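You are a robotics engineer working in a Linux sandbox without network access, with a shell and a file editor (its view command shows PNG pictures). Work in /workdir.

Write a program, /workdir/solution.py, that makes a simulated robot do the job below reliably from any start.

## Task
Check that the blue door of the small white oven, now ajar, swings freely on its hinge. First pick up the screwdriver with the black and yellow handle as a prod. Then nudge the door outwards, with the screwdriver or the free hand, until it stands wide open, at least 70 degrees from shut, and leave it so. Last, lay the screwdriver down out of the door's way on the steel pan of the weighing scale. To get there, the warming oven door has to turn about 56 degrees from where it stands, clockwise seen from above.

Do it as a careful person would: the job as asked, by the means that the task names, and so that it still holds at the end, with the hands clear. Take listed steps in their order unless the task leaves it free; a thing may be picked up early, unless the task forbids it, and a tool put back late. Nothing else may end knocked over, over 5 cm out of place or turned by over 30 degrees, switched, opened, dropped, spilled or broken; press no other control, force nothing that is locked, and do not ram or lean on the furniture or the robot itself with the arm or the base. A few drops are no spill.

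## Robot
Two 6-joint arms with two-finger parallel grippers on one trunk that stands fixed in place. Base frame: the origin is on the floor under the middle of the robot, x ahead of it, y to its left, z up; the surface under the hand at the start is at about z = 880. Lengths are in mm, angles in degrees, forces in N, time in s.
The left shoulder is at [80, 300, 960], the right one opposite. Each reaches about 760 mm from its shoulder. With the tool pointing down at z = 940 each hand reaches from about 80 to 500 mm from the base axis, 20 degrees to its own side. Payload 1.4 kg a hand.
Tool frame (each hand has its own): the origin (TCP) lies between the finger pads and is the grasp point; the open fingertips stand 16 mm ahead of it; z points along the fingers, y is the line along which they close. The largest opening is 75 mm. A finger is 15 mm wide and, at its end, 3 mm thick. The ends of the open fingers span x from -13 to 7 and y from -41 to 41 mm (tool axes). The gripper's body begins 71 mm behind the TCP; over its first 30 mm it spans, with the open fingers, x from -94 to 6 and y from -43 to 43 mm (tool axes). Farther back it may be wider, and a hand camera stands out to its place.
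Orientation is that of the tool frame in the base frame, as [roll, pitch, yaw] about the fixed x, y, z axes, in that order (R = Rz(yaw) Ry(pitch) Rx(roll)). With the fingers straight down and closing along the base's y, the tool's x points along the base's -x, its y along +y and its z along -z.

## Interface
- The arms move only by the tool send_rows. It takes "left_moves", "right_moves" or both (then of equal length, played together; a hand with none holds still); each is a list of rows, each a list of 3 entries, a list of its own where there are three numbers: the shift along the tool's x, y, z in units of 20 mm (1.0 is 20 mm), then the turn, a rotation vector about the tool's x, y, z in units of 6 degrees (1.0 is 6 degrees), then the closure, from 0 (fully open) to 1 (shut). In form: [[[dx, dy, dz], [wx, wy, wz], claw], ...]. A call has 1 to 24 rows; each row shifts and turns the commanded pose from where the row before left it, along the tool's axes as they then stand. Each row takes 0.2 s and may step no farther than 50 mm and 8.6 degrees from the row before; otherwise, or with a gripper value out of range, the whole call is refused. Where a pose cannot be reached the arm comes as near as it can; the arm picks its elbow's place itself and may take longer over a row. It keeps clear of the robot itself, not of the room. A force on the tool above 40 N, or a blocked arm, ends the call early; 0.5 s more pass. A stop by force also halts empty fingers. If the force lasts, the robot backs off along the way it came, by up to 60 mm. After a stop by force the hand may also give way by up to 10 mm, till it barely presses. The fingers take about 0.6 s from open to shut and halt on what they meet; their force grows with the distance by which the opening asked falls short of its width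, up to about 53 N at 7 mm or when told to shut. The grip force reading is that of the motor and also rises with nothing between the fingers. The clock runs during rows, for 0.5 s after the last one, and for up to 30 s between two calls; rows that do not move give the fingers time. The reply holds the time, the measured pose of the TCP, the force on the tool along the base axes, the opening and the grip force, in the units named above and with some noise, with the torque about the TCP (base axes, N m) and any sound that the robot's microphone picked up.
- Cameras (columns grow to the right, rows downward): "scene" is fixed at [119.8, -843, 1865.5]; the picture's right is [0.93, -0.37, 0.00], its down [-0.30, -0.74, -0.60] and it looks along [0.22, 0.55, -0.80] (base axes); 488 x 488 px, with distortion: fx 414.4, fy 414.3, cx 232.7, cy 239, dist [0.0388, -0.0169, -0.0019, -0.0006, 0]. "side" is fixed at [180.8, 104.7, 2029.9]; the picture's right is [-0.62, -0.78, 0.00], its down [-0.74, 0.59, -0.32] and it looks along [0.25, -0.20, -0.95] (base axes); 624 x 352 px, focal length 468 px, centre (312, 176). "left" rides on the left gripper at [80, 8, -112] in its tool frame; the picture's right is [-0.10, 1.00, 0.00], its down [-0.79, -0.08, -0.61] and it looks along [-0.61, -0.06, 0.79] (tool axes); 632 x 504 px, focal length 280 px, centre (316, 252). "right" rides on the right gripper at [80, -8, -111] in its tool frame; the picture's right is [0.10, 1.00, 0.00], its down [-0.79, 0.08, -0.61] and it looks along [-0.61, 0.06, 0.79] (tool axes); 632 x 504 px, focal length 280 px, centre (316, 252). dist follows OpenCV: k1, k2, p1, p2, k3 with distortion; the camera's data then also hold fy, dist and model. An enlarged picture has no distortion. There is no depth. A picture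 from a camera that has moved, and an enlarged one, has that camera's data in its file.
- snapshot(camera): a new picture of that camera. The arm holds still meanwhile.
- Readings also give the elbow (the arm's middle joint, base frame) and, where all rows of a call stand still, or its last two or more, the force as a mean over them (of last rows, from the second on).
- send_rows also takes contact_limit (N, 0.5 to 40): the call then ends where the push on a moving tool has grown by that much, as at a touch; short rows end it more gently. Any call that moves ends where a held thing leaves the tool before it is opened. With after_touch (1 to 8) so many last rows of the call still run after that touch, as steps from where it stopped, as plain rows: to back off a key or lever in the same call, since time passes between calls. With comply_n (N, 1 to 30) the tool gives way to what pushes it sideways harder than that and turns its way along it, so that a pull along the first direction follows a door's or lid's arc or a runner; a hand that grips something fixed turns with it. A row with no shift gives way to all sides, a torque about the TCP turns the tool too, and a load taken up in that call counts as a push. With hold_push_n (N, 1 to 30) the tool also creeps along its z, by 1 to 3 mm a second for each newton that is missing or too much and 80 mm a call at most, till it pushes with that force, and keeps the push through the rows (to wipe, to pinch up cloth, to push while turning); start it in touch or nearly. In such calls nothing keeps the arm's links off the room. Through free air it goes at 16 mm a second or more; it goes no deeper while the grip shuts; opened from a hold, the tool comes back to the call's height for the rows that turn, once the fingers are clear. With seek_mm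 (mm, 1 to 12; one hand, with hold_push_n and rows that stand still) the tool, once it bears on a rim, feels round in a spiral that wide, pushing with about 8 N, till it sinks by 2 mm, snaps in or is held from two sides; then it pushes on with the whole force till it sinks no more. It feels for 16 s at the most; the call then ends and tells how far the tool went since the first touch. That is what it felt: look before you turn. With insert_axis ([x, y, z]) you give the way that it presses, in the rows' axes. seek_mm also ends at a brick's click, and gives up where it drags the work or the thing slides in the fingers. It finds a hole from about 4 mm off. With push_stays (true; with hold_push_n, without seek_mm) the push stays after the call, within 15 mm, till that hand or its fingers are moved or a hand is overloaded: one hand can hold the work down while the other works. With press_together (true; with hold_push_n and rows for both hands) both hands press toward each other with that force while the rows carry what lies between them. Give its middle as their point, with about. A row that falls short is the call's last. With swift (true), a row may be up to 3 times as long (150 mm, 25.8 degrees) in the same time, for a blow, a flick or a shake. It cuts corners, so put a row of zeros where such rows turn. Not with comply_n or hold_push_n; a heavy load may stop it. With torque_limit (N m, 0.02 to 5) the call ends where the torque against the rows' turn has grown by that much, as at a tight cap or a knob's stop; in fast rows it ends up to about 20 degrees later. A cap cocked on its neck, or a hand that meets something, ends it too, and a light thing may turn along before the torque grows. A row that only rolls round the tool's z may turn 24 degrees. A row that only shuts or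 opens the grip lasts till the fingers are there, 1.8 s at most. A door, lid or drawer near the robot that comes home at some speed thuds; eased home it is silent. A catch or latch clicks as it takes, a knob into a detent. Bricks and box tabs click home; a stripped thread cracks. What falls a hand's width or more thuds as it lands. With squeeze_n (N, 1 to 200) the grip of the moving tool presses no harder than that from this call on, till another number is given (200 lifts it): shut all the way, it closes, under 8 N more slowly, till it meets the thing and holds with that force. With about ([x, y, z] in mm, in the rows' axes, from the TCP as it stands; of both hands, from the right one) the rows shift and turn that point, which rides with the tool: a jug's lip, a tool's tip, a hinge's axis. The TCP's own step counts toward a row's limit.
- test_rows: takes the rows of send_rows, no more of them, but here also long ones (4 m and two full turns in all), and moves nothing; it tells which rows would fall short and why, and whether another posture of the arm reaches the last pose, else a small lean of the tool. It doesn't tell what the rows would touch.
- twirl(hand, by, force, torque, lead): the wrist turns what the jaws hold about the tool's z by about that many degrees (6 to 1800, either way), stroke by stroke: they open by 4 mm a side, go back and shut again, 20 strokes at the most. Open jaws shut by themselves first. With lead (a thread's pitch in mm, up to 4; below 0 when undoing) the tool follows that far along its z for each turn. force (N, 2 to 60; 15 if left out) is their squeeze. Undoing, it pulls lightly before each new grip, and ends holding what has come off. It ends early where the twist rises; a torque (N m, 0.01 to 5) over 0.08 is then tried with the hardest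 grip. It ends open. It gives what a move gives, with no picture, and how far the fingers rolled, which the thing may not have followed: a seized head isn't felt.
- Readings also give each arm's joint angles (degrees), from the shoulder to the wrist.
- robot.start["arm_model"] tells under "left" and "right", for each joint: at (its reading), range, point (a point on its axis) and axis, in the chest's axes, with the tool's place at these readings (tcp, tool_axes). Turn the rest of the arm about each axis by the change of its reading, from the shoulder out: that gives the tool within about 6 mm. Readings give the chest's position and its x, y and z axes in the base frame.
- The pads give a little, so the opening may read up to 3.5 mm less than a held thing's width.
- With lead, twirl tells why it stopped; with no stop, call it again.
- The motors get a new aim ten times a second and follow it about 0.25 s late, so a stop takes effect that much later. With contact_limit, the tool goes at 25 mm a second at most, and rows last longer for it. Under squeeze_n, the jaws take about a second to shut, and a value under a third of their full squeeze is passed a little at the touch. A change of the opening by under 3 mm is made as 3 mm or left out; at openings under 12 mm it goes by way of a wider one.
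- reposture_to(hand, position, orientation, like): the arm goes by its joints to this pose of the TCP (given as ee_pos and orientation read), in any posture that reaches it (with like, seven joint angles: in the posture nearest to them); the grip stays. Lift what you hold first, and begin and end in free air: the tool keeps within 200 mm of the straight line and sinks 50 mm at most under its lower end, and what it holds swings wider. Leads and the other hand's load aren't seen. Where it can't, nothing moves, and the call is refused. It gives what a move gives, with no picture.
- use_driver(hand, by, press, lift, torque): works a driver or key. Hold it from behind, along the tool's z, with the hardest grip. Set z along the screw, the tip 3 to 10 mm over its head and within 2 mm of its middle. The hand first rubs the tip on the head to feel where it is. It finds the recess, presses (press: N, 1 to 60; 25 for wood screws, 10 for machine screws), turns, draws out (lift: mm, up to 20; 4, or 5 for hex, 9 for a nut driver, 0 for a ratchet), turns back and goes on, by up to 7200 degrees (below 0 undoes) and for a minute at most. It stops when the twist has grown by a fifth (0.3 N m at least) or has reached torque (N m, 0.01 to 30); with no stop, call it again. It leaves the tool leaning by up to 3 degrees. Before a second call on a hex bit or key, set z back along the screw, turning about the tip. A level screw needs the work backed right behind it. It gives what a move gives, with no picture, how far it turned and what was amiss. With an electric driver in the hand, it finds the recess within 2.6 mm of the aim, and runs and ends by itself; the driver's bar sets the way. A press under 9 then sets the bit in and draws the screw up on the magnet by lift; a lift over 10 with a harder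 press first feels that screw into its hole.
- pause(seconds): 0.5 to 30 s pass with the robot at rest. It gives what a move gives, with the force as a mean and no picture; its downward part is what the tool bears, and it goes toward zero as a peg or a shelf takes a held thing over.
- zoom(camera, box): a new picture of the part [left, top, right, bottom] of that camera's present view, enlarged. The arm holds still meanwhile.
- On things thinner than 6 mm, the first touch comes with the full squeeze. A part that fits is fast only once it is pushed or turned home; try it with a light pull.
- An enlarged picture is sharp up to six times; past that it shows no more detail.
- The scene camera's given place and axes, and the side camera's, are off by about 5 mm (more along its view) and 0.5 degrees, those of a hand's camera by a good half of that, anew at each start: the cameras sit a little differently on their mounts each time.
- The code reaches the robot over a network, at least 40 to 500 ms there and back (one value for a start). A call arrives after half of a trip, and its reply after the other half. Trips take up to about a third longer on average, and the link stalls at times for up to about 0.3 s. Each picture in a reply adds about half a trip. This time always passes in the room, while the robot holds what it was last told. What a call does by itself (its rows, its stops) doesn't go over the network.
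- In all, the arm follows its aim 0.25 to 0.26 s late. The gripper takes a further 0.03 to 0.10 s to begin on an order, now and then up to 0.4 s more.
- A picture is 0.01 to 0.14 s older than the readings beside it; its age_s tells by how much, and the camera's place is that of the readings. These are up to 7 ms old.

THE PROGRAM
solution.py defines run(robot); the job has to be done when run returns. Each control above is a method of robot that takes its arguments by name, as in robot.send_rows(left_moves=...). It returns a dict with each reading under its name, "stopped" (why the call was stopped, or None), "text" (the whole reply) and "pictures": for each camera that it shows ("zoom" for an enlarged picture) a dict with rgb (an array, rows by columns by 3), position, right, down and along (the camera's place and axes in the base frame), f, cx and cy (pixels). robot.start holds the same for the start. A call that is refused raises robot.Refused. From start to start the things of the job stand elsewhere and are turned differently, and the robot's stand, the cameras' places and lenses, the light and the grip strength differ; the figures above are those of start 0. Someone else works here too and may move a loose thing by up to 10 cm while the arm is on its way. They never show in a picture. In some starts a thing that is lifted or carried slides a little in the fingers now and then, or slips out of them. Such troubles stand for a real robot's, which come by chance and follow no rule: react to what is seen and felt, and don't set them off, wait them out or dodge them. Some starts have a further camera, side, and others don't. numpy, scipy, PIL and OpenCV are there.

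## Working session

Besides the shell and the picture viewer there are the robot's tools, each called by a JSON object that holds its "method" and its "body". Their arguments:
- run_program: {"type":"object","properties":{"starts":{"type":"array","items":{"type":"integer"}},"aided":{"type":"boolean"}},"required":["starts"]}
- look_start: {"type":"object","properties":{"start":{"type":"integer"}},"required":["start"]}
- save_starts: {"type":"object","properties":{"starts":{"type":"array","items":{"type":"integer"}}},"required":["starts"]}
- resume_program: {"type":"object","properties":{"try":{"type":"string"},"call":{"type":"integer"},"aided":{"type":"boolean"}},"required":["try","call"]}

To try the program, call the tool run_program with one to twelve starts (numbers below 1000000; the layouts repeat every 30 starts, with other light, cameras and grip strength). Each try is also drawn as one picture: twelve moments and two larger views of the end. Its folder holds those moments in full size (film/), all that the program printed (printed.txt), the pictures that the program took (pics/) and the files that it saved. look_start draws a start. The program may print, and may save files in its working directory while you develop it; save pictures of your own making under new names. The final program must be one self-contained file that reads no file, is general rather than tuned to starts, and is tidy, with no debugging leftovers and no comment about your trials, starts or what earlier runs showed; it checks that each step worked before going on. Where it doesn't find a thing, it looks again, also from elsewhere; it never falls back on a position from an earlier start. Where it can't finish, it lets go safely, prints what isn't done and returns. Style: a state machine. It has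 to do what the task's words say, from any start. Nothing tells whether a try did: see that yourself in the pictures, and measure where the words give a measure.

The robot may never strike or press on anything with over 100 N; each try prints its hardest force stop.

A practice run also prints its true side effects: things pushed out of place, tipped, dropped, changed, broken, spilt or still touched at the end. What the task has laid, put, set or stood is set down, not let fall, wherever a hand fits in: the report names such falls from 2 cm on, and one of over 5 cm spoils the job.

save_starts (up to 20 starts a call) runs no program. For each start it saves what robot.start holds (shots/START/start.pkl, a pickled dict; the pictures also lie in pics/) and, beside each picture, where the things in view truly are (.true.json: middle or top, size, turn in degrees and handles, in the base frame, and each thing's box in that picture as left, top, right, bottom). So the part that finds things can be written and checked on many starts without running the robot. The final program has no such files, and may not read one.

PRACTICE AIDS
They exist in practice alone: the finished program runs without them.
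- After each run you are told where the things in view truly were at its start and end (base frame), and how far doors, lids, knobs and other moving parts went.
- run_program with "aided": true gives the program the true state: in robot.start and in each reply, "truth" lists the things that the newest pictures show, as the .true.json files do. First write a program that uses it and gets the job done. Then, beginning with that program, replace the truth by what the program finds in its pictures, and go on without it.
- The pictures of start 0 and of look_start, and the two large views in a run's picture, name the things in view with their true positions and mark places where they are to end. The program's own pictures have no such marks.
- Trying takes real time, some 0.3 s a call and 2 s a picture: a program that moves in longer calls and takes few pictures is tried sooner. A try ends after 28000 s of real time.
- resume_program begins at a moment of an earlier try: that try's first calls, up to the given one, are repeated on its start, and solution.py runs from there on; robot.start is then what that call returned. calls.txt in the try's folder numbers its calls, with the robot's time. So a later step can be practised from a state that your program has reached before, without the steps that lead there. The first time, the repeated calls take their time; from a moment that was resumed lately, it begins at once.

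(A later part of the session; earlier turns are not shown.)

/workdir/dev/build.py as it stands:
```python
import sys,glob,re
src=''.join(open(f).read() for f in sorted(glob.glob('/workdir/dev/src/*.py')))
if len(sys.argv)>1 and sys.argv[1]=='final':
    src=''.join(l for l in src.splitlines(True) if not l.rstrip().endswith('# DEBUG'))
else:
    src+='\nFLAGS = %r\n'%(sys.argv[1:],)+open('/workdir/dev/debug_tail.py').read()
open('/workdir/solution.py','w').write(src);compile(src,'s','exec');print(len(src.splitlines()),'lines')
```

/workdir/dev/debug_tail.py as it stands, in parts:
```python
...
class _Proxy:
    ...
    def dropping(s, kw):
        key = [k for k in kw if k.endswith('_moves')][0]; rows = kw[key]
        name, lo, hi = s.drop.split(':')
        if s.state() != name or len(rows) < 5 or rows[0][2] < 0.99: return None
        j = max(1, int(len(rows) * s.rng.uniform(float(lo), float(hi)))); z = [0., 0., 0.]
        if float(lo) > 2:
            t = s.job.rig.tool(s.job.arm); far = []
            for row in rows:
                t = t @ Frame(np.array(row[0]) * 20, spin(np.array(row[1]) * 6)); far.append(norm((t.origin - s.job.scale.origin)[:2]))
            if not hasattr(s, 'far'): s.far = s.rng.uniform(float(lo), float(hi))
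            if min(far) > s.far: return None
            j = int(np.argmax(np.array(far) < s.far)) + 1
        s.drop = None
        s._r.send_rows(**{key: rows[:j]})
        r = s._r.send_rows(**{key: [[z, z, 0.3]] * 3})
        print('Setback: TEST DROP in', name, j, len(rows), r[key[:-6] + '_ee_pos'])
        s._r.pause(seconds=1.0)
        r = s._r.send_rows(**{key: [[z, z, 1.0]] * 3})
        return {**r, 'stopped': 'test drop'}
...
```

```bash
cd /workdir; cat dev/src/f_planning.py
```

```text
# ------------------------------------------------------------------------------------- planning

SAFE_GAP, LEAST_GAP = 35.0, 6.0
JOINT_WEIGHTS = np.array([1.0, 1.0, 0.7, 0.6, 0.6, 0.4])
HOVER, LIFT, RELEASE = 65.0, 48.0, 24.0
HANDLE_PLACES, OTHER_PLACES = (-24, -14, -5, 4, 14, 40), (-34, 70, 90, 110, 130)
EASY_JOB, HARDEST_PROD = 12.0, 30.0

Grip = namedtuple("Grip", "opening load")
Pick = namedtuple("Pick", "cost arm opening grip hover")
Spots = namedtuple("Spots", "poses costs")
EMPTY = Grip(FULL_OPENING, None)


class Room:
    """What one arm and its load have to keep clear of. What has not been seen yet counts as taken."""

    def __init__(self, oven, angle, scale, rods):
        self.oven, self.angle, self.scale = oven, angle, scale
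        self.shapes = {"plate": PLATE, "mast": Rod(MAST[0, :3], MAST[-1, :3], MAST[0, 3])}
        self.shapes.update((f"rod {i}", rod) for i, rod in enumerate(rods))
        clutter = (BENCH_Z - 200, BENCH_Z + 130)
        if oven is None:
            self.shapes["unseen"] = Box(BASE, (-2000, 2000), (-2000, 2000), (0, clutter[1] - 30))
            return
        self.shapes.update(oven_boxes(oven, angle), **oven_fittings(oven, angle), **bench_boxes(oven))
        if scale is None:
            self.shapes["unseen"] = Box(oven, (520, 2000), (-320, 430), (clutter[0], PAN_Z))
        else:
            self.shapes.update(scale_boxes(scale), keys=scale_keys(scale), behind=Box(scale, (-120, 900), (150, 600), clutter),
                               beside=Box(scale, (200, 900), (-270, 600), clutter))

    def gaps(self, arm, q, grip, touching=(), angle=None):
        """The free space round each sphere of the arm and its load.

        The fingers' ends and the load may come up to the shapes named in touching. The door may be
        given another angle for each posture.
        """
        links = arm.links(q)
        parts = arm.parts(links, grip.opening)
        if grip.load is not None:
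            parts["load"] = (links[-1] @ grip.load).outward(DRIVER_SPHERES[:, :3]), DRIVER_SPHERES[:, 3]
        centres, radii = join(parts)
        names = np.repeat(list(parts), [len(part[1]) for part in parts.values()])
        shapes = dict(self.shapes)
        if angle is not None:
            shapes.update(oven_boxes(self.oven, angle), **oven_fittings(self.oven, angle))
        gaps = np.full(centres.shape[:-1], np.inf)
        for name, shape in shapes.items():
            exempt = np.isin(names, ("fingers", "load")) * (name in touching)
            gaps = np.minimum(gaps, shape.distance(centres) + 1e3 * exempt)
        for rod, first in zip(arm.rods(links), ("wrist", "camera", "load")):
            if first in parts:
                beyond = np.argmax(names == first)
                gaps[..., beyond:] = np.minimum(gaps[..., beyond:], rod.distance(centres[..., beyond:, :]))
        return gaps - radii

    def faults(self, arm, q, grip, touching=(), angle=None):
        """What is wrong with each posture, as a list of numbers that are zero where all is well."""
        gaps = self.gaps(arm, q, grip, touching, angle)
        crowded = excess(SAFE_GAP - gaps) / SAFE_GAP + excess(12.0 - gaps) / 4.0
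        strained = excess(12.0 - arm.leeway(q)) / 16.0 + excess(5.0 - arm.leeway(q))
        return np.concatenate([crowded, strained], -1)

    def drop_faults(self, arm, q, grip):
        """A load is carried low and over the free part of the bench."""
        x, y, z = np.moveaxis(self.oven.inward((arm.tool(q) @ grip.load).origin), -1, 0)
        return np.stack([excess(BENCH_FRONT + 60.0 - y) / 50.0, excess(y + 40.0) / 150.0, excess(z - PAN_Z - 20.0) / 120.0], -1)


def path_cost(path, faults, stiffness):
    return squares(faults(path)).sum(-1) + stiffness * squares(np.diff(path, axis=-2) * JOINT_WEIGHTS).sum(-1)


def resample(path, places):
    """The postures at these places along a path, where its own postures are at 0, 1, 2 and so on."""
    return np.column_stack([np.interp(places, np.arange(len(path)), joint) for joint in path.T])


def subdivide(path, times):
    return resample(path, np.linspace(0, len(path) - 1, times * (len(path) - 1) + 1))


def evenly_spaced(path):
    length = np.r_[0.0, np.cumsum(norm(np.diff(path, axis=0) * JOINT_WEIGHTS) + 1e-9)]
    return resample(path, np.interp(np.linspace(0.0, length[-1], len(path)), length, range(len(path))))


def refine(path, faults, stiffness, taut):
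    """Bends a path in joint space until it is short and has few faults.

    A taut path keeps its ends and its even spacing, so that it cannot step over an obstacle.
    """
    count = len(path)
    steps = np.kron(np.diff(np.eye(count), axis=0), np.diag(JOINT_WEIGHTS))
    spring = stiffness * steps.T @ steps
    free = slice(6, -6) if taut else slice(None)
    cost, damping = path_cost(path, faults, stiffness), 0.003
    for _ in range(30):
        values = faults(path + np.vstack([np.zeros(6), 0.05 * np.eye(6)])[:, None])
        slopes = np.moveaxis(values[1:] - values[0], 0, 1) / 0.05
        gradient = (spring @ path.ravel() + apply(slopes, values[0]).ravel())[free]
        if taut:
            slopes = np.dstack([slopes, 3.0 * unit(np.gradient(path, axis=0) * JOINT_WEIGHTS ** 2)])
        curvature = (spring + block_diag(*(slopes @ np.swapaxes(slopes, 1, 2))))[free, free]
        dampings = damping * np.array([0.2, 1.0, 5.0, 25.0, 125.0])
        trials = np.tile(path.ravel(), (len(dampings), 1))
        trials[:, free] -= [np.linalg.solve(curvature + d * np.eye(len(gradient)), gradient) for d in dampings]
        trials = np.array([evenly_spaced(trial) if taut else trial for trial in trials.reshape(-1, count, 6)])
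        costs = path_cost(trials, faults, stiffness)
        best = np.argmin(costs)
        gain, damping = cost - costs[best], dampings[best]
        if gain > 0:
            path, cost = trials[best], costs[best]
        if gain < 0.002 * cost and (best < len(dampings) - 1 or damping > 10.0):
            break
    return path, cost


def plan_escape(room, arm, start, grip):
    """Short moves that free a crowded arm without bringing any part of it closer to anything."""
    moves = RANDOM.normal(size=(400, 6)) * 8.0 * (RANDOM.random((400, 6)) < 0.4)
    path = [start]
    while len(path) < 5 and room.gaps(arm, path[-1], grip).min() < LEAST_GAP:
        q = path[-1] + moves[:, None] * np.array([0.0, 0.15, 0.4, 0.7, 1.0])[:, None]
        gaps = room.gaps(arm, q, grip)
        harmless = (gaps > np.minimum(gaps[:, :1], 12.0) - 0.5).all((1, 2))
        costs = squares(room.faults(arm, q[:, -1], grip)) + squares(moves / 30.0)
        path.append(q[np.argmin(np.where(harmless, costs, np.inf)), -1])


def plan_transit(room, arm, start, goal, grip):
    """Paths in joint space through free air, best first."""
    def faults(q):
        found = room.faults(arm, q, grip)
        return found if grip.load is None else np.concatenate([found, room.drop_faults(arm, q, grip)], -1)

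    escape = plan_escape(room, arm, start, grip)
    start = escape[-1]
    count = int(np.clip(norm((goal - start) * JOINT_WEIGHTS) / 4.0, 10, 36))
    phase = np.linspace(0.0, np.pi, count)[:, None]
    detours = RANDOM.normal(size=(2, 150, 1, 6)) * np.linspace(0.0, 25.0, 150)[:, None, None] / JOINT_WEIGHTS
    seeds = np.linspace(start, goal, count) + np.sin(phase) * detours[0] + 0.4 * np.sin(2 * phase) * detours[1]
    seeds = np.array([evenly_spaced(seed) for seed in seeds])
    stiffness = count / 1500.0
    order = np.argsort(path_cost(seeds, faults, stiffness))
    ends = np.array([start, goal])
    least_gap = np.minimum(LEAST_GAP, room.gaps(arm, ends, grip).min(0) - 3.0)
    least_leeway = np.minimum(2.0, arm.leeway(ends).min(0) - 0.5)
    for batch in np.split(order[:18], 3):
        for path, _ in sorted((refine(seeds[i], faults, stiffness, True) for i in batch), key=lambda result: result[1]):
            dense = subdivide(path, 5)
            if (room.gaps(arm, dense, grip) > least_gap).all() and (arm.leeway(dense) > least_leeway).all():
                yield np.vstack([escape, path[1:]])


def tip_at_door(room, arm, q, grip):
    """Where the blade is: the door angle at which it touches, its distance from the hinge, its height and its way."""
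    driver = room.oven.inverse() @ arm.tool(q) @ grip.load
    tip = driver.origin + TIP * driver.axes[..., 0]
    radius = norm(tip[..., :2])
    angle = np.degrees(np.arcsin(DOOR_HALF_THICKNESS / np.maximum(radius, 50.0))) - bearing(tip)
    return angle, radius, tip[..., 2], apply(turn(2, angle), driver.axes[..., 0])


def plan_prod(room, arm, grip):
    """A path on which the blade comes up to the door's inner face and pushes it open, with its cost."""
    angles = np.linspace(room.angle - 9.0, DOOR_AIM, 9)

    def faults(q, wanted=angles):
        angle, radius, height, way = tip_at_door(room, arm, q, grip)
        astray = [(angle - wanted) / 1.5, excess(np.abs(radius - 245.0) - 45.0) / 4.0, (radius - 270.0) / 150.0,
                  excess(BENCH_Z + 65.0 - height) / 4.0, excess(height - BENCH_Z - 250.0) / 4.0,
                  excess(0.8 + way[..., 1]) * 2.0 + excess(0.45 + way[..., 1]) * 10.0]
        crowded = room.faults(arm, q, grip, ("door", "handle"), np.maximum(angle, room.angle))
        return np.concatenate([np.stack(astray, -1), crowded, room.drop_faults(arm, q, grip)], -1)

    heading, dip, roll = grid(range(150, 241, 22), (-25, 0, 25), range(0, 360, 15)).T
    axes = (room.oven.axes @ turn(2, heading) @ turn(1, dip) @ turn(0, roll))[:, None]
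    tips = door_frame(room.oven, angles).outward([[270.0, DOOR_HALF_THICKNESS, BENCH_Z + 110.0]])[:, 0]
    seeds = arm.solve(Frame(tips - TIP * axes[..., 0], axes) @ grip.load.inverse())
    seeds = seeds[np.argsort(squares(excess(-arm.leeway(seeds))).sum(-1), kind="stable")[:150]]
    seeds = np.clip(seeds, arm.low + 5.0, arm.high - 5.0)
    order = np.argsort(path_cost(seeds[:, ::4], lambda q: faults(q, angles[::4]), 0.0005))
    path, cost = min((refine(seeds[i], faults, 0.002, False) for i in order[:2]), key=lambda result: result[1])
    dense = subdivide(path, 3)
    angle, radius, _, _ = tip_at_door(room, arm, dense, grip)
    clear = room.gaps(arm, dense, grip, ("door", "handle"), np.maximum(angle, room.angle)).min() > LEAST_GAP
    opens = angle[0] < room.angle - 4.0 and angle[-1] > DOOR_REQUIRED + 7.0 and radius.max() < DOOR_WIDTH - 25.0
    return (path, cost) if clear and opens and cost < HARDEST_PROD and arm.leeway(dense).min() > 2.0 else (None, np.inf)


def approach_costs(room, arm, low, high, grip):
    """Costs of the straight ways between the tool poses low and high; infinite where there is none."""
    q = np.stack([arm.solve(Frame(low.origin + share * (high.origin - low.origin), low.axes)) for share in (0, 0.4, 1)], 1)
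    costs = np.full(len(q), np.inf)
    touching = ("bench",) if (low.origin[:, 2] < PAN_Z - 10.0).any() else ("bench", "scale", "pan")
    able = np.flatnonzero(arm.leeway(q).min((1, 2)) > 4.0)
    clear = able[room.gaps(arm, q[able], grip, touching).min((1, 2), initial=np.inf) > 2.0]
    costs[clear] = squares(room.faults(arm, q[clear], grip, touching)).mean(-1)
    return costs


def grasp_poses(side, pitch, roll, twist, place, opening):
    """Tool poses in the frame of the lying screwdriver, with the fingertips just above what it lies on.

    The hand leans by pitch towards the butt and by roll to the side; side says which way round it
    is, and twist how far it is turned from square. Also returns how far the fingers reach down
    past the screwdriver's axis.
    """
    leaning = turn(2, twist) @ turn(0, roll)
    axes = leaning @ turn(1, 180.0 - pitch) @ turn(2, side)
    tips = Frame(np.zeros(3), axes).outward(grid((-13, 7), (-opening / 2 - 3, opening / 2 + 3), (16,)))
    raised = (2.0 - REST_HEIGHT - tips[..., 2].min(-1)) / np.cos(np.radians(roll))
    bite = -dot(tips, leaning[..., None, :, 2]).min(-1) - raised
    return Frame(np.stack([place, 0 * place, 0 * place], -1) + raised[..., None] * leaning[..., 2], axes), bite


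def retreat(tool):
    """The way back from a grasp: half along the fingers and half upwards."""
    return unit(UP - tool.axes[..., 2])


def backed_off(tool, distance):
    return tool.moved(distance * retreat(tool))


def sight_costs(arm, grasps, opening):
    """What it costs that the hand's camera would see the handle end-on, behind the fingers or not at all."""
    seen = (backed_off(grasps, HOVER / 2) @ arm.lens).inward(grid((0, 45), [0], [0]))
    down = seen[..., 1] / np.maximum(seen[..., 2], 1.0)
    lost = excess(-0.7 - down) + excess(down + 0.15) * (opening < 45.0)
    steepness = np.degrees(np.arccos(np.abs(unit((grasps @ arm.lens).origin)[..., 0])))
    return 4.0 * lost.sum(-1) + (excess(28.0 - steepness) / 10.0) ** 2 + excess(9.0 - steepness) * 10.0


def list_picks(room, arm, driver, tried, places, twists):
    """Ways to take the screwdriver at one of these places along it: the best for each side and pitch.

    Grasps like those that have been tried in vain cost more.
    """
    picks = {}
    for place, spare in grid(places, (30.0, 16.0)):
        width = driver_width(place)
        choices = grid((0, 180), range(-50, 51, 10), (0, -7, 7, -14, 14, -21, 21, -30, 30), twists, [place])
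        grasps, bite = grasp_poses(*choices.T, width + spare)
        choices, grasps, bite = (part[bite > 4.0] for part in (choices, grasps, bite))
        tools = driver @ grasps
        hovers = backed_off(tools, HOVER)
        costs = approach_costs(room, arm, tools, hovers, Grip(width + spare, None)) + sight_costs(arm, grasps, width + spare)
        costs += ((13.5 - bite) / 4.5) ** 2 + (choices[:, 1] / 50.0) ** 2 + (choices[:, 3] / 8.0) ** 2
        costs += min(((place + 5.0) / 18.0) ** 2, 6.0) + (30.0 - spare) / 14.0
        for change in (load @ grasps for load in tried):
            costs += 2.0 / (1.0 + squares(change.origin / 20.0) + squares(spin_of(change.axes) / 15.0))
        for i in np.flatnonzero(np.isfinite(costs)):
            kind = tuple(choices[i, :2])
            if kind not in picks or costs[i] < picks[kind].cost:
                picks[kind] = Pick(costs[i], arm, width + spare, Grip(width, grasps[i].inverse()), hovers[i])
    return sorted(picks.values(), key=lambda pick: pick.cost)


def plan_laying(room, arm, grip, spots, now=None):
    """The best way to lay the screwdriver at one of these spots, rolled as need be: the tool's pose and the cost."""
    tools = spots.poses[:, None] @ Frame(np.zeros(3), turn(0, np.arange(-45.0, 46.0, 15.0))) @ grip.load.inverse()
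    q = arm.solve(tools)
    costs = spots.costs[:, None] + (tools.axes[..., 2, 1] / 0.35) ** 2
    if now is not None:
        costs += squares((q - now) * JOINT_WEIGHTS / 100.0)
    able = arm.leeway(q).min(-1) > 4.0
    tools, costs = tools[able], costs[able]
    best, least = None, np.inf
    for batch in np.array_split(np.argsort(costs), len(costs) // 100 + 1):
        if not len(batch) or costs[batch[0]] > least - 0.3:
            break
        low = tools[batch]
        total = (costs[batch] + approach_costs(room, arm, low, low.moved(LIFT * UP), grip)
                 + approach_costs(room, arm, low, backed_off(low, LIFT), Grip(grip.opening + RELEASE, None)))
        if total.min() < least:
            best, least = low[np.argmin(total)], total.min()
    return best, least


def on_pan(scale):
    """Spots where the screwdriver lies well inside the pan; those near its middle cost the least."""
    x, y, yaw = grid(range(-90, 91, 30), range(-90, 91, 30), range(0, 360, 15)).T
    lying = Frame.level(x, y, yaw, PAN_Z + REST_HEIGHT)
    inside = (np.abs(lying.outward([[BUTT, 0, 0], [TIP, 0, 0]])[..., :2]).max(-1) < (112.0, 125.0)).all(-1)
    middle = lying.outward([[30.0, 0, 0]])[:, 0, :2]
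    return Spots(scale @ lying[inside], squares(middle[inside] / 45.0))


def finishing_cost(room, arm, grip, with_prod):
    """What the rest of the job costs with this grip."""
    cost = plan_laying(room, arm, grip, on_pan(room.scale))[1]
    return cost + plan_prod(room, arm, grip)[1] if with_prod and np.isfinite(cost) else cost


def in_the_open(room, arm, with_prod):
    """Spots on the free bench, each with what it costs this arm to take the screwdriver there and finish the job."""
    x, y, yaw = grid(range(360, 601, 40), range(-190, -99, 30), range(0, 360, 15)).T
    lying = Frame.level(x, y, yaw, BENCH_Z + REST_HEIGHT)
    inside = lying.outward([[BUTT, 0, 0], [TIP, 0, 0]])[..., 1].min(-1) > BENCH_FRONT + 30.0
    lying = room.oven @ lying[inside]
    costs = 25.0 + norm(lying.origin - arm.foot) / 50.0
    width = driver_width(0.0)
    grasps, _ = grasp_poses(*grid((0, 180), (-20, 0, 15, 30), [0], [0], [-5]).T, width + 30.0)
    for grasp in grasps:
        tools = lying @ grasp
        taking = approach_costs(room, arm, tools, backed_off(tools, HOVER), Grip(width + 30.0, None))
        costs = np.minimum(costs, 2.0 * taking + finishing_cost(room, arm, Grip(width, grasp.inverse()), with_prod))
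    return Spots(lying, costs + excess(-160.0 - y[inside]) / 30.0)


def choose_pick(room, arm, driver, tried, with_prod):
    """The grasp on the handle that is best for all that is left to do, and what all that costs."""
    best, least = None, np.inf
    for pick in list_picks(room, arm, driver, tried, HANDLE_PLACES, [0]):
        if pick.cost + 1.0 > least:
            break
        cost = pick.cost + finishing_cost(room, arm, pick.grip, with_prod)
        if cost < least:
            best, least = pick, cost
    return best, least


def choose_relay(rooms, driver, tried, spots):
    """The best grasp, by either hand and anywhere on the screwdriver, to lay it at one of the spots, and the cost."""
    picks = [pick for arm, room in rooms.items()
             for pick in list_picks(room, arm, driver, tried, HANDLE_PLACES + OTHER_PLACES, (0, -12, 12, -24, 24))]
    best, least = None, np.inf
    for pick in sorted(picks, key=lambda pick: pick.cost):
        if pick.cost + spots.costs.min() > least:
            break
        cost = pick.cost + plan_laying(rooms[pick.arm], pick.arm, pick.grip, spots)[1]
        if cost < least:
            best, least = pick, cost
    return best, least


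def raised_postures(bearings):
    """Postures with the hand high and close in, its camera looking out and down."""
    return np.array([[angle, 0.0, 85.0, 80.0, 90.0, 0.0] for angle in bearings])


def standby_posture(room, arm, now, eye):
    """A raised posture that keeps the arm off the bench, off the door's sweep and out of the camera's way."""
    postures = raised_postures(np.arange(-90.0, 91.0, 10.0))
    costs = squares(room.faults(arm, postures, EMPTY)) + squares((postures - now)[:, :1] / 120.0)
    if room.oven is None:
        return postures[np.argmin(costs + squares((postures[:, :1] - 60.0 * arm.side) / 20.0))]
    centres, radii = join(arm.parts(arm.links(postures), FULL_OPENING))
    costs += squares(excess(radii + 60.0 - work_space(room.oven).distance(centres)) / 200.0)
    for point in room.oven.outward(grid(range(50, 951, 100), (-220, -120, -20), [PAN_Z])):
        costs += 0.3 * (Rod(eye, point, 10.0).distance(centres) < radii).any(-1)
    return postures[np.argmin(costs)]


def work_space(oven):
    """Where the door swings and the working hand goes."""
    return Box(oven, (-100, 950), (-380, 430), (0, 2000))
```

```bash
cd /workdir; cat dev/src/g_rig.py dev/src/h_job.py
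```

```text
# --------------------------------------------------------------------------- driving the robot

ROWS_PER_CALL = 22
BRISK, STEADY, GENTLE = 38.0, 26.0, 10.0  # mm a row
TOUCH_N, DOOR_PUSH_N = 2.0, 20.0


class Setback(Exception):
    """A step has not gone as planned."""


class Rig:
    """The robot's controls and its latest readings."""

    def __init__(self, robot):
        self.robot, self.reading = robot, robot.start
        self.arms = [Arm(name, robot.start) for name in ("right", "left")]
        self.fixed_cameras = [name for name in ("scene", "side") if name in robot.start["pictures"]]
        self.corrections = {}
        self.closure = {arm: 0.0 for arm in self.arms}

    def other(self, arm):
        return self.arms[1 - self.arms.index(arm)]

    def joints(self, arm):
        return arm.joints_in(self.reading)

    def tool(self, arm):
        return arm.tool_in(self.reading)

    def opening(self, arm):
        return float(self.reading[arm.name + "_grip_width"])

    def view(self, camera, box=None):
        """A new picture, or an enlarged part of one, with the places marked where the robot is in the way."""
        if box is None:
            picture = self.robot.snapshot(camera=camera)["pictures"][camera]
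        else:
            picture = self.robot.zoom(camera=camera, box=[int(side) for side in box])["pictures"]["zoom"]
        view = View(picture, self.corrections.get(camera, BASE))
        view.cover(MAST[:, :3], MAST[:, 3])
        for arm in self.arms:
            parts = arm.parts(arm.links(arm.solve(self.tool(arm))), self.opening(arm))
            if camera == arm.name:
                centres, radii = join({name: parts[name] for name in ("hand", "fingers")})
                view.cover(centres, radii + 1.5)
            else:
                centres, radii = join({**parts, "column": (arm.foot + np.outer((-80, -40, 0, 50), UP), np.full(4, 46.0))})
                view.cover(centres, radii + 6.0)
        return view

    def rows(self, arm, tools):
        steps = tools[:-1].inverse() @ tools[1:]
        return [[(shift / 20.0).tolist(), (rotation / 6.0).tolist(), self.closure[arm]]
                for shift, rotation in zip(steps.origin, spin_of(steps.axes))]

    def send(self, arm, rows, **options):
        """Plays the rows; returns why they were stopped, or None."""
        self.reading = self.robot.send_rows(**{arm.name + "_moves": rows}, **options)
        return self.reading["stopped"]

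    def can_follow(self, arm, path):
        tools = arm.tool(resample(path, np.linspace(0, len(path) - 1, 25)))
        return "would fall short" not in self.robot.test_rows(**{arm.name + "_moves": self.rows(arm, tools)})["text"]

    def follow(self, arm, path, pace, **options):
        """Moves through the postures of a path, easing in and out; returns why it was stopped, or None.

        Each call's rows are reckoned from the measured pose, which takes out the joints' sag.
        """
        while True:
            path = subdivide(np.vstack([self.joints(arm), path]), 8)
            tools = arm.tool(path)
            steps = tools[:-1].inverse() @ tools[1:]
            effort = np.r_[0.0, np.cumsum(np.maximum(norm(steps.origin), 5.0 * norm(spin_of(steps.axes))) / pace + 1e-9)]
            calls = np.ceil(1.2 * effort[-1] / ROWS_PER_CALL)
            time = np.linspace(0.0, 1.0, int(np.ceil(1.2 * effort[-1] / calls)) + 1)
            places = np.interp(effort[-1] / calls * (time - 0.03 * np.sin(2 * np.pi * time)), effort, range(len(path)))
            tools = arm.tool(resample(path, places))
            tools.origin[0], tools.axes[0] = self.tool(arm).origin, self.tool(arm).axes
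            stopped = self.send(arm, self.rows(arm, tools), **options)
            if stopped:
                return stopped
            miss = tools[-1].inverse() @ self.tool(arm)
            print("  miss", self.tool(arm).origin - tools.origin[-1], spin_of(miss.axes), "F", self.reading[arm.name + "_ft_force"], "w", self.opening(arm), "t", self.reading["t"])  # DEBUG
            if norm(miss.origin) > 45.0 or norm(spin_of(miss.axes)) > 10.0:
                return "the hand did not arrive"
            if calls == 1:
                return None
            path = path[int(places[-1]) + 1:][::-8][::-1]

    def straight(self, arm, goal, pace):
        """Moves the tool to a pose on a straight line, in two goes if friction holds it back; returns any trouble."""
        share = np.linspace(0.0, 1.0, 6)[1:, None]
        for _ in range(2):
            now = self.tool(arm)
            turns = spin(share * spin_of(goal.axes @ now.axes.T))
            path = arm.solve(Frame(now.origin + share * (goal.origin - now.origin), turns @ now.axes))
            trouble = self.follow(arm, np.clip(path, arm.low, arm.high), pace)
            if trouble or norm(self.tool(arm).origin - goal.origin) < 4.0:
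                break
        return trouble

    def stay(self, arm, count, **options):
        return self.send(arm, [[[0.0, 0.0, 0.0], [0.0, 0.0, 0.0], self.closure[arm]]] * count, **options)

    def touch(self, arm, way):
        """Lets the tool creep along this way, for some 60 mm at most, until it bears lightly on something."""
        return self.stay(arm, 18, hold_push_n=TOUCH_N, insert_axis=(way @ self.tool(arm).axes).tolist())

    def set_opening(self, arm, opening):
        self.closure[arm] = float(np.clip(1.0 - opening / FULL_OPENING, 0.0, 1.0))
        self.stay(arm, 2)


# --------------------------------------------------------------------------------------- the job

DOOR_ENOUGH = DOOR_REQUIRED + 7.0
MOST_STATES, MOST_SETBACKS, MOST_PUSHES = 150, 12, 6


def check(trouble):
    if trouble:
        raise Setback(trouble)


class Job:
    """The state machine: each state is a method that does one step, checks it and returns the next state."""

    def __init__(self, robot):
        self.rig = Rig(robot)
        self.troubles = (Setback, robot.Refused)
        self.eye = np.asarray(robot.start["pictures"]["scene"]["position"], float)
        self.oven = self.scale = self.driver = None
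        self.angle = DOOR_AJAR
        self.arm = self.rig.arms[0]
        self.pick = self.grip = self.stroke = None
        self.relaying = self.laid = False
        self.tried = []
        self.searches = self.setbacks = self.relays = self.pushes = 0

    def run(self):
        state = self.survey
        for _ in range(MOST_STATES):
            print("State:", state.__name__)
            try:
                state = state()
            except self.troubles as trouble:
                print("Setback:", trouble)
                self.setbacks += 1
                state = self.recover if self.setbacks <= MOST_SETBACKS else self.give_up
            if state is None:
                return
        self.give_up()

    # ---- what is known

    def room(self, arm, round_driver=False):
        other = self.rig.other(arm)
        rods = other.rods(other.links(self.rig.joints(other)))
        if round_driver and self.driver and not self.grip:
            rods.append(Rod(*self.driver.outward([[-35, 0, 0], [TIP - 15, 0, 0]]), 15.0))
        return Room(self.oven, self.angle, self.scale, rods)

    def blocks(self):
        return list(oven_boxes(self.oven, self.angle).values())

    def supports(self):
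        """What the screwdriver may lie on, highest first."""
        bench = Box(self.oven, (-20, 950), (BENCH_FRONT, 200), (0, BENCH_Z))
        return [*reversed(scale_boxes(self.scale).values()), bench] if self.scale else [bench]

    def finisher(self):
        """The arm that is nearer to the scale does the job."""
        place = self.scale.origin if self.scale else self.oven.outward([[600, 0, 0]])[0] if self.oven else self.eye
        return min(self.rig.arms, key=lambda arm: norm(arm.foot[:2] - place[:2]))

    def free_spots(self):
        """Where the screwdriver may be laid on the bench, to be taken up again by the finishing arm."""
        return in_the_open(Room(self.oven, self.angle, self.scale, []), self.finisher(), self.door_needs_push())

    def holding(self):
        return self.grip is not None and self.rig.opening(self.arm) > 0.5 * self.grip.opening

    def door_is_open(self):
        return self.pushes > 0 and self.angle >= (DOOR_ENOUGH if self.pushes < 3 else DOOR_REQUIRED + 2.0)

    def door_needs_push(self):
        return not self.door_is_open() and self.pushes < MOST_PUSHES

    def lies_on_pan(self):
        if not (self.laid and self.driver and self.scale):
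            return False
        ends = self.scale.inward(self.driver.outward([[BUTT, 0, 0], [TIP, 0, 0]]))
        return np.abs(ends[:, :2]).max() < 142.0 and self.driver.origin[2] > PAN_Z + 5.0

    # ---- looking

    def look_at_room(self, cameras):
        """Brings the oven, the door's angle and the scale up to date; returns the pictures."""
        views = [self.rig.view(camera) for camera in cameras]
        fixed = cameras == self.rig.fixed_cameras
        if self.oven is None:
            found = find_oven(views)
            if found is None:
                return views
            self.oven, self.angle, corrections = found
            for camera, view, correction in zip(cameras, views, corrections if fixed else ()):
                self.rig.corrections[camera] = correction
                view.frame = correction @ view.frame
        elif fixed:
            angle = find_door_angle(views, self.oven)
            print("  door", angle, self.angle)  # DEBUG
            self.angle = self.angle if angle is None else angle
        if fixed or self.scale is None:
            scale = find_scale(views, self.oven, self.angle)
            print("  scale", scale and (scale.origin, bearing(scale.axes[:, 0])))  # DEBUG
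            self.scale = scale or self.scale
        return views

    def look_for_driver(self, views):
        """The screwdriver as the fixed cameras show it, in enlarged pictures if need be."""
        def best(pictures):
            found = [find_driver(view, self.supports(), self.blocks(), (2.0, 1.5)) for view in pictures]
            print("  found", [f and (f[0].origin, round(f[1], 1)) for f in found])  # DEBUG
            return max(filter(None, found), key=lambda item: item[1], default=(None,))[0]

        def enlarged():
            for camera, view in zip(self.rig.fixed_cameras, views):
                for x in (300, 700):
                    corners = view.pixels(self.oven.outward(grid((x - 300, x + 300), (-290, 170), [BENCH_Z])))
                    low, high = np.clip([corners.min(0), corners.max(0)], 0, view.size)
                    if (high - low).min() > 30:
                        yield self.rig.view(camera, [*low, *high])

        return best(views) or best(enlarged())

    def look_from_hand(self):
        found = find_driver(self.rig.view(self.arm.name), self.supports(), self.blocks(), (10.0, 4.0), self.driver)
        print("  hand found", found and (found[0].origin, round(found[1], 1)))  # DEBUG
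        return found and found[0]

    def check_load(self):
        """Makes sure that the screwdriver is still in the hand; returns how far its blade has shifted."""
        check(not self.holding() and "the screwdriver has left the hand")
        before = self.grip.load
        load = find_load(self.rig.view(self.arm.name), self.rig.tool(self.arm), before) or before
        self.grip = Grip(self.rig.opening(self.arm), load)
        return norm(load.outward([[TIP, 0, 0]]) - before.outward([[TIP, 0, 0]]))[0]

    # ---- moving

    def travel(self, arm, goal):
        """Takes an arm through free air to a posture."""
        grip = self.grip if self.grip and arm is self.arm else Grip(self.rig.opening(arm), None)
        for path in plan_transit(self.room(arm, round_driver=True), arm, self.rig.joints(arm), goal, grip):
            if self.rig.can_follow(arm, path):
                return check(self.rig.follow(arm, path[1:], STEADY if grip.load else BRISK))
        raise Setback(f"there is no free way for the {arm.name} arm")

    def stand_by(self, arm):
        now = self.rig.joints(arm)
        posture = standby_posture(self.room(arm), arm, now, self.eye)
        if np.abs(posture - now).max() > 8.0:
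            self.travel(arm, posture)

    def carry_over(self, spots):
        """Carries the screwdriver to just above the best of these spots, and returns the pose it is to lie in."""
        tool, _ = plan_laying(self.room(self.arm), self.arm, self.grip, spots, self.rig.joints(self.arm))
        if tool is None:
            return None
        self.travel(self.arm, self.arm.solve(tool.moved(LIFT * UP)))
        return tool @ self.grip.load

    def set_down(self, lying):
        """Lowers the screwdriver till it touches, and lets go."""
        arm, rig = self.arm, self.rig
        self.check_load()
        tool = lying @ self.grip.load.inverse()
        check(rig.straight(arm, tool.moved(25.0 * UP), GENTLE))
        check(rig.touch(arm, -UP))
        print("  touch", rig.tool(arm).origin - tool.origin, rig.reading[arm.name + "_ft_force"])  # DEBUG
        check(not self.holding() and "the screwdriver has left the hand")
        check(rig.tool(arm).origin[2] < tool.origin[2] - 32.0 and "there is nothing under the screwdriver")
        self.driver = lying
        self.let_go(rig.opening(arm) + RELEASE)

    def let_go(self, opening):
        self.grip = None
        self.rig.set_opening(self.arm, opening)
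        check(self.rig.straight(self.arm, backed_off(self.rig.tool(self.arm), LIFT), STEADY))

    # ---- the states

    def survey(self):
        """Finds everything in the fixed cameras' pictures."""
        views = self.look_at_room(self.rig.fixed_cameras)
        self.driver = self.oven and self.look_for_driver(views)
        return self.assess if self.driver and self.scale else self.search

    def search(self):
        """Takes the arms out of the cameras' way; after that, looks over the bench with a hand's camera."""
        self.searches += 1
        self.arm = self.finisher()
        if self.searches <= 2:
            self.stand_by(self.arm if self.searches == 1 else self.rig.other(self.arm))
            return self.survey
        if self.searches > 7:
            return self.give_up
        if self.oven:
            towards = bearing(self.oven.outward([[170.0 * (self.searches - 2), -120.0, 0.0]])[0] - self.arm.foot)
        else:
            towards = 30.0 * (self.searches - 5)
        self.travel(self.arm, raised_postures([towards])[0])
        self.look_at_room([self.arm.name])
        self.driver = self.oven and (self.look_from_hand() or self.driver)
        return self.assess if self.driver and self.scale else self.survey

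    def assess(self):
        self.searches = 0
        if self.lies_on_pan() and not self.door_needs_push():
            return self.report
        other = self.rig.other(self.finisher())
        centres, radii = join(other.parts(other.links(self.rig.joints(other)), FULL_OPENING))
        if (work_space(self.oven).distance(centres) < radii + 30.0).any():
            self.stand_by(other)
        return self.choose

    def choose(self):
        """Chooses the grasp that serves the rest of the job best, or else any grasp to shift the screwdriver with."""
        heights = np.array([support.high[2] for support in self.supports()]) + REST_HEIGHT
        height = heights[np.argmin(np.abs(heights - self.driver.origin[2]))]
        self.driver = driver_frame(*self.driver.origin[:2], height, bearing(self.driver.axes[:, 0]))
        arm = self.finisher()
        self.pick, cost = choose_pick(self.room(arm), arm, self.driver, self.tried, self.door_needs_push())
        self.relaying = False
        if cost > EASY_JOB:
            rooms = {each: self.room(each) for each in self.rig.arms}
            pick, relay_cost = choose_relay(rooms, self.driver, self.tried, self.free_spots())
            print("  costs", cost, relay_cost)  # DEBUG
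            if relay_cost + 4.0 * (self.relays + 1) < cost:
                self.pick, self.relaying = pick, True
        check(self.pick is None and "the screwdriver cannot be reached")
        print("  pick", round(self.pick.cost, 1), self.pick.arm.name, self.pick.opening, self.pick.grip.load.inverse().origin, self.pick.grip.load.axes[0], self.pick.grip.load.axes[2], self.relaying)  # DEBUG
        return self.reach

    def reach(self):
        self.arm = self.pick.arm
        if self.arm is not self.finisher():
            self.stand_by(self.finisher())
        self.rig.set_opening(self.arm, self.pick.opening)
        self.travel(self.arm, self.arm.solve(self.pick.hover))
        return self.aim

    def aim(self):
        """Brings the fingers over the screwdriver by the hand's own camera; chooses anew if it has been moved."""
        handle = [[BUTT, 0, 0], [COLLAR_END, 0, 0]]
        for look, tolerance in enumerate((35.0, 15.0, 15.0)):
            seen = self.look_from_hand()
            print("  seen", seen and (seen.origin - self.driver.origin, spin_of(seen.axes @ self.driver.axes.T)))  # DEBUG
            if not seen and look == 0:
                self.tried.append(self.pick.grip.load)
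                raise Setback("the screwdriver is not under the hand")
            before, self.driver = self.driver, seen or self.driver
            if norm(self.driver.outward(handle) - before.outward(handle)).max() > tolerance:
                check(look > 0 and self.rig.straight(self.arm, self.pick.hover, STEADY))
                return self.choose
            tool = self.driver @ self.pick.grip.load.inverse()
            if self.arm.leeway(self.arm.solve(tool)).min() < 1.0:
                tool = Frame(tool.origin, self.pick.hover.axes)
            if look > 0 and norm(np.cross(tool.origin - self.rig.tool(self.arm).origin, retreat(tool))) < 4.0:
                break
            check(self.rig.straight(self.arm, backed_off(tool, HOVER / 2), GENTLE))
        return self.grasp

    def grasp(self):
        """Lets the fingertips down beside the screwdriver until they touch, shuts them and lifts."""
        arm, rig = self.arm, self.rig
        width, load = self.pick.grip
        tool = self.driver @ load.inverse()
        self.laid = False
        trouble = rig.touch(arm, -retreat(tool))
        print("  touch", rig.tool(arm).origin - tool.origin, rig.reading[arm.name + "_ft_force"])  # DEBUG
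        if not trouble and norm(rig.tool(arm).origin - tool.origin) < 18.0:
            rig.set_opening(arm, 0.0)
        print("  grip", rig.opening(arm), rig.reading[arm.name + "_grip_force"], rig.tool(arm).origin - tool.origin)  # DEBUG
        if not 0.7 * width - 2.0 < rig.opening(arm) < width + 9.0:
            self.tried.append(load)
            self.let_go(self.pick.opening)
            raise Setback("the fingers have missed the screwdriver")
        self.grip = Grip(rig.opening(arm), load)
        check(rig.straight(arm, backed_off(rig.tool(arm), LIFT), GENTLE))
        return self.check_grip

    def check_grip(self):
        self.check_load()
        return self.relay if self.relaying else self.line_up if self.door_needs_push() else self.lay

    def relay(self):
        """Lays the screwdriver on the free bench, where it can be taken better."""
        lying = self.carry_over(self.free_spots())
        check(not lying and "there is no place to lay the screwdriver")
        self.set_down(lying)
        self.relays += 1
        return self.withdraw

    def line_up(self):
        """Brings the blade before the door's inner face."""
        self.stroke, cost = plan_prod(self.room(self.arm), self.arm, self.grip)
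        if self.stroke is None:
            return self.relay
        print("  prod", round(cost, 1), self.stroke[0], self.stroke[-1], np.array(tip_at_door(self.room(self.arm), self.arm, self.stroke[[0, -1]], self.grip)[:3]).T.ravel())  # DEBUG
        self.travel(self.arm, self.stroke[0])
        return self.push if self.check_load() < 30.0 else self.line_up

    def push(self):
        """Pushes the door round, never harder than a free door needs, and draws the blade back."""
        arm, rig = self.arm, self.rig
        room = self.room(arm)
        rig.follow(arm, self.stroke[1:], GENTLE, contact_limit=DOOR_PUSH_N)
        self.pushes += 1
        reached = float(tip_at_door(room, arm, rig.joints(arm), self.grip)[0])
        self.angle = max(self.angle, reached)
        behind = self.stroke[tip_at_door(room, arm, self.stroke, self.grip)[0] < reached - 4.0]
        check(len(behind) and rig.follow(arm, behind[::-1][:2], STEADY))
        return self.check_door

    def check_door(self):
        self.look_at_room(self.rig.fixed_cameras)
        return self.check_grip

    def lay(self):
        """Lays the screwdriver on the pan, after a last look at where the scale stands."""
        scale = self.scale
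        lying = self.carry_over(on_pan(scale))
        if not lying:
            return self.relay
        self.look_at_room(self.rig.fixed_cameras)
        if norm(self.scale.inward(lying.origin) - scale.inward(lying.origin)) > 20.0:
            return self.lay
        self.set_down(lying)
        self.laid = True
        return self.withdraw

    def withdraw(self):
        self.stand_by(self.arm)
        return self.survey

    def recover(self):
        """After a setback: goes on with the screwdriver if it is still held, else begins again with a look."""
        if self.holding():
            return self.check_door
        if self.grip:
            self.grip = self.driver = None
            self.rig.set_opening(self.arm, self.pick.opening)
        return self.withdraw

    def give_up(self):
        """Puts down what is held and takes the arm away, as far as that can be done."""
        try:
            if self.holding():
                self.relay()
            self.stand_by(self.arm)
        except self.troubles as trouble:
            print("Setback:", trouble)
        self.report()

    def report(self):
        door = f"the door stands {self.angle:.0f} degrees from shut" if self.oven else "the oven was not found"
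        print("Done:" if self.door_is_open() else "Not done:", door)
        print("Done: the screwdriver lies on the pan" if self.lies_on_pan() else "Not done: the screwdriver is not seen on the pan")


def run(robot):
    Job(robot).run()
```

```bash
cd /workdir; sed -i "s/if not hasattr(s, 'far'):/if 'far' not in s.__dict__:/" dev/debug_tail.py; python3 dev/build.py drop:lay:60:200; cat dev/show.py
```

```text
1700 lines
import sys,re
for n in sys.argv[1:]:
    print('==',n);out=''
    for l in open(f'/workdir/runs/{n}/debug.txt').read().splitlines():
        l=re.sub(r'array\(|np.float64|\)','',l);l=re.sub(r' +',' ',l).replace('[ ','[').replace(' ,',',').strip()
        if l.startswith(('scale','hand found','door')): continue
        if l.startswith('miss'):
            v=[float(x) for x in re.findall(r'-?\d+\.?\d*',l)[:3]]
            if sum(x*x for x in v)<15**2: continue
        if l.startswith('call'):
            if 'stopped None' in l or 'as much as was asked' in l: continue
            l=l[:90]
        if l.startswith('State'): out+=' >'+l[7:]
        else: out+=('\n' if l.startswith(('pick','Setback')) else ' ; ')+l[:150]
    print(out)
```

{"method": "run_program", "body": {"starts": [122,123]}}

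```text
start 122: the program ran to its end; ended at 149 s after 84 calls; force stops 0; side effects: none; picture: runs/021_start122/film.png
truly, at the start (base frame, mm): flat screwdriver middle [541.0, -312.0, 895.0], turned -27.0 degrees; warming oven door middle [753.0, -141.0, 1037.0], turned to 30.0 degrees (shut 0.0, open 100.0); parts scale pan top [325.0, -608.0, 930.0], turned 135.0 degrees; scale power key middle [156.0, -523.0, 914.0], slid to -0.0 (shut 0.0, open 2.0); scale tare key middle [120.0, -559.0, 914.0], slid to -0.0 (shut 0.0, open 2.0); parts scale middle [301.0, -583.0, 905.0], turned 135.0 degrees; skirted relay middle [71.0, -679.0, 903.0], turned 135.0 degrees; skirted relay middle [21.0, -728.0, 903.0], turned 135.0 degrees; relay tester middle [131.0, -838.0, 911.0], turned 135.0 degrees; middle checking bench drawer middle [119.0, -826.0, 757.0], slid to 0.0 (shut 0.0, open 465.0); red reject bin middle [506.0, -817.0, 942.0], turned 135.0 degrees; warming oven dial middle [622.0, -361.0, 985.0], turned to 0.0 degrees (shut 0.0, open 135.0)
truly, at the end (base frame, mm): flat screwdriver middle [362.0, -605.0, 945.0], turned 15.0 degrees; warming oven door middle [790.0, 15.0, 1037.0], turned to 86.4 degrees (shut 0.0, open 100.0); parts scale pan top [325.0, -608.0, 930.0], turned 135.0 degrees
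truly, parts that move: warming oven door turns from 0 (shut) to 100 (open) degrees: 30 at the start, 30 to 86.4 on the way, 86.4 at the end; scale power key slides from 0 (shut) to 2 (open) mm: -0 at the start, -0 to -0 on the way, -0 at the end; scale tare key slides from 0 (shut) to 2 (open) mm: -0 at the start, -0 to -0 on the way, -0 at the end; middle checking bench drawer slides from 0 (shut) to 465 (open) mm: 0 at the start, 0 to 0 on the way, 0 at the end; warming oven dial turns from 0 (shut) to 135 (open) degrees: 0 at the start, 0 to 0 on the way, 0 at the end; left checking bench drawer slides from 0 (shut) to 465 (open) mm: 0 at the start, 0 to 0 on the way, 0 at the end
survey assess choose reach aim grasp check_grip line_up push check_door check_grip lay recover withdraw survey assess choose reach aim choose reach aim recover withdraw survey assess choose reach aim grasp check_grip lay withdraw survey assess report
Setback: TEST DROP in lay 7 19 [418.2, -482.3, 985.6]
Setback: test drop
Setback: the screwdriver is not under the hand

start 123: the program ran to its end; ended at 133 s after 63 calls; force stops 0; side effects: none; picture: runs/021_start123/film.png
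truly, at the start (base frame, mm): flat screwdriver middle [473.0, -320.0, 895.0], turned -59.0 degrees; warming oven door middle [753.0, -141.0, 1037.0], turned to 30.0 degrees (shut 0.0, open 100.0); parts scale pan top [400.0, -682.0, 930.0], turned 135.0 degrees; scale power key middle [230.0, -598.0, 914.0], slid to -0.0 (shut 0.0, open 2.0); scale tare key middle [194.0, -633.0, 914.0], slid to -0.0 (shut 0.0, open 2.0); skirted relay middle [71.0, -679.0, 903.0], turned 135.0 degrees; parts scale middle [375.0, -658.0, 905.0], turned 135.0 degrees; skirted relay middle [21.0, -728.0, 903.0], turned 135.0 degrees; relay test key middle [88.0, -795.0, 930.0], slid to -0.0 (shut 0.0, open 2.0); relay tester middle [131.0, -838.0, 911.0], turned 135.0 degrees; middle checking bench drawer middle [119.0, -826.0, 757.0], slid to 0.0 (shut 0.0, open 465.0); warming oven dial middle [622.0, -361.0, 985.0], turned to 0.0 degrees (shut 0.0, open 135.0)
truly, at the end (base frame, mm): flat screwdriver middle [422.0, -659.0, 945.0], turned 14.0 degrees; warming oven door middle [790.0, 15.0, 1037.0], turned to 86.2 degrees (shut 0.0, open 100.0); parts scale pan top [400.0, -682.0, 930.0], turned 135.0 degrees
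truly, parts that move: warming oven door turns from 0 (shut) to 100 (open) degrees: 30 at the start, 30 to 86.2 on the way, 86.2 at the end; scale power key slides from 0 (shut) to 2 (open) mm: -0 at the start, -0 to -0 on the way, -0 at the end; scale tare key slides from 0 (shut) to 2 (open) mm: -0 at the start, -0 to -0 on the way, -0 at the end; relay test key slides from 0 (shut) to 2 (open) mm: -0 at the start, -0 to -0 on the way, -0 at the end; middle checking bench drawer slides from 0 (shut) to 465 (open) mm: 0 at the start, 0 to 0 on the way, 0 at the end; warming oven dial turns from 0 (shut) to 135 (open) degrees: 0 at the start, 0 to 0 on the way, 0 at the end; left checking bench drawer slides from 0 (shut) to 465 (open) mm: 0 at the start, 0 to 0 on the way, 0 at the end
survey assess choose reach aim grasp check_grip line_up push check_door check_grip lay recover withdraw survey assess choose reach aim grasp check_grip lay withdraw survey assess report
Setback: TEST DROP in lay 13 21 [423.2, -582.7, 993.3]
Setback: test drop
```

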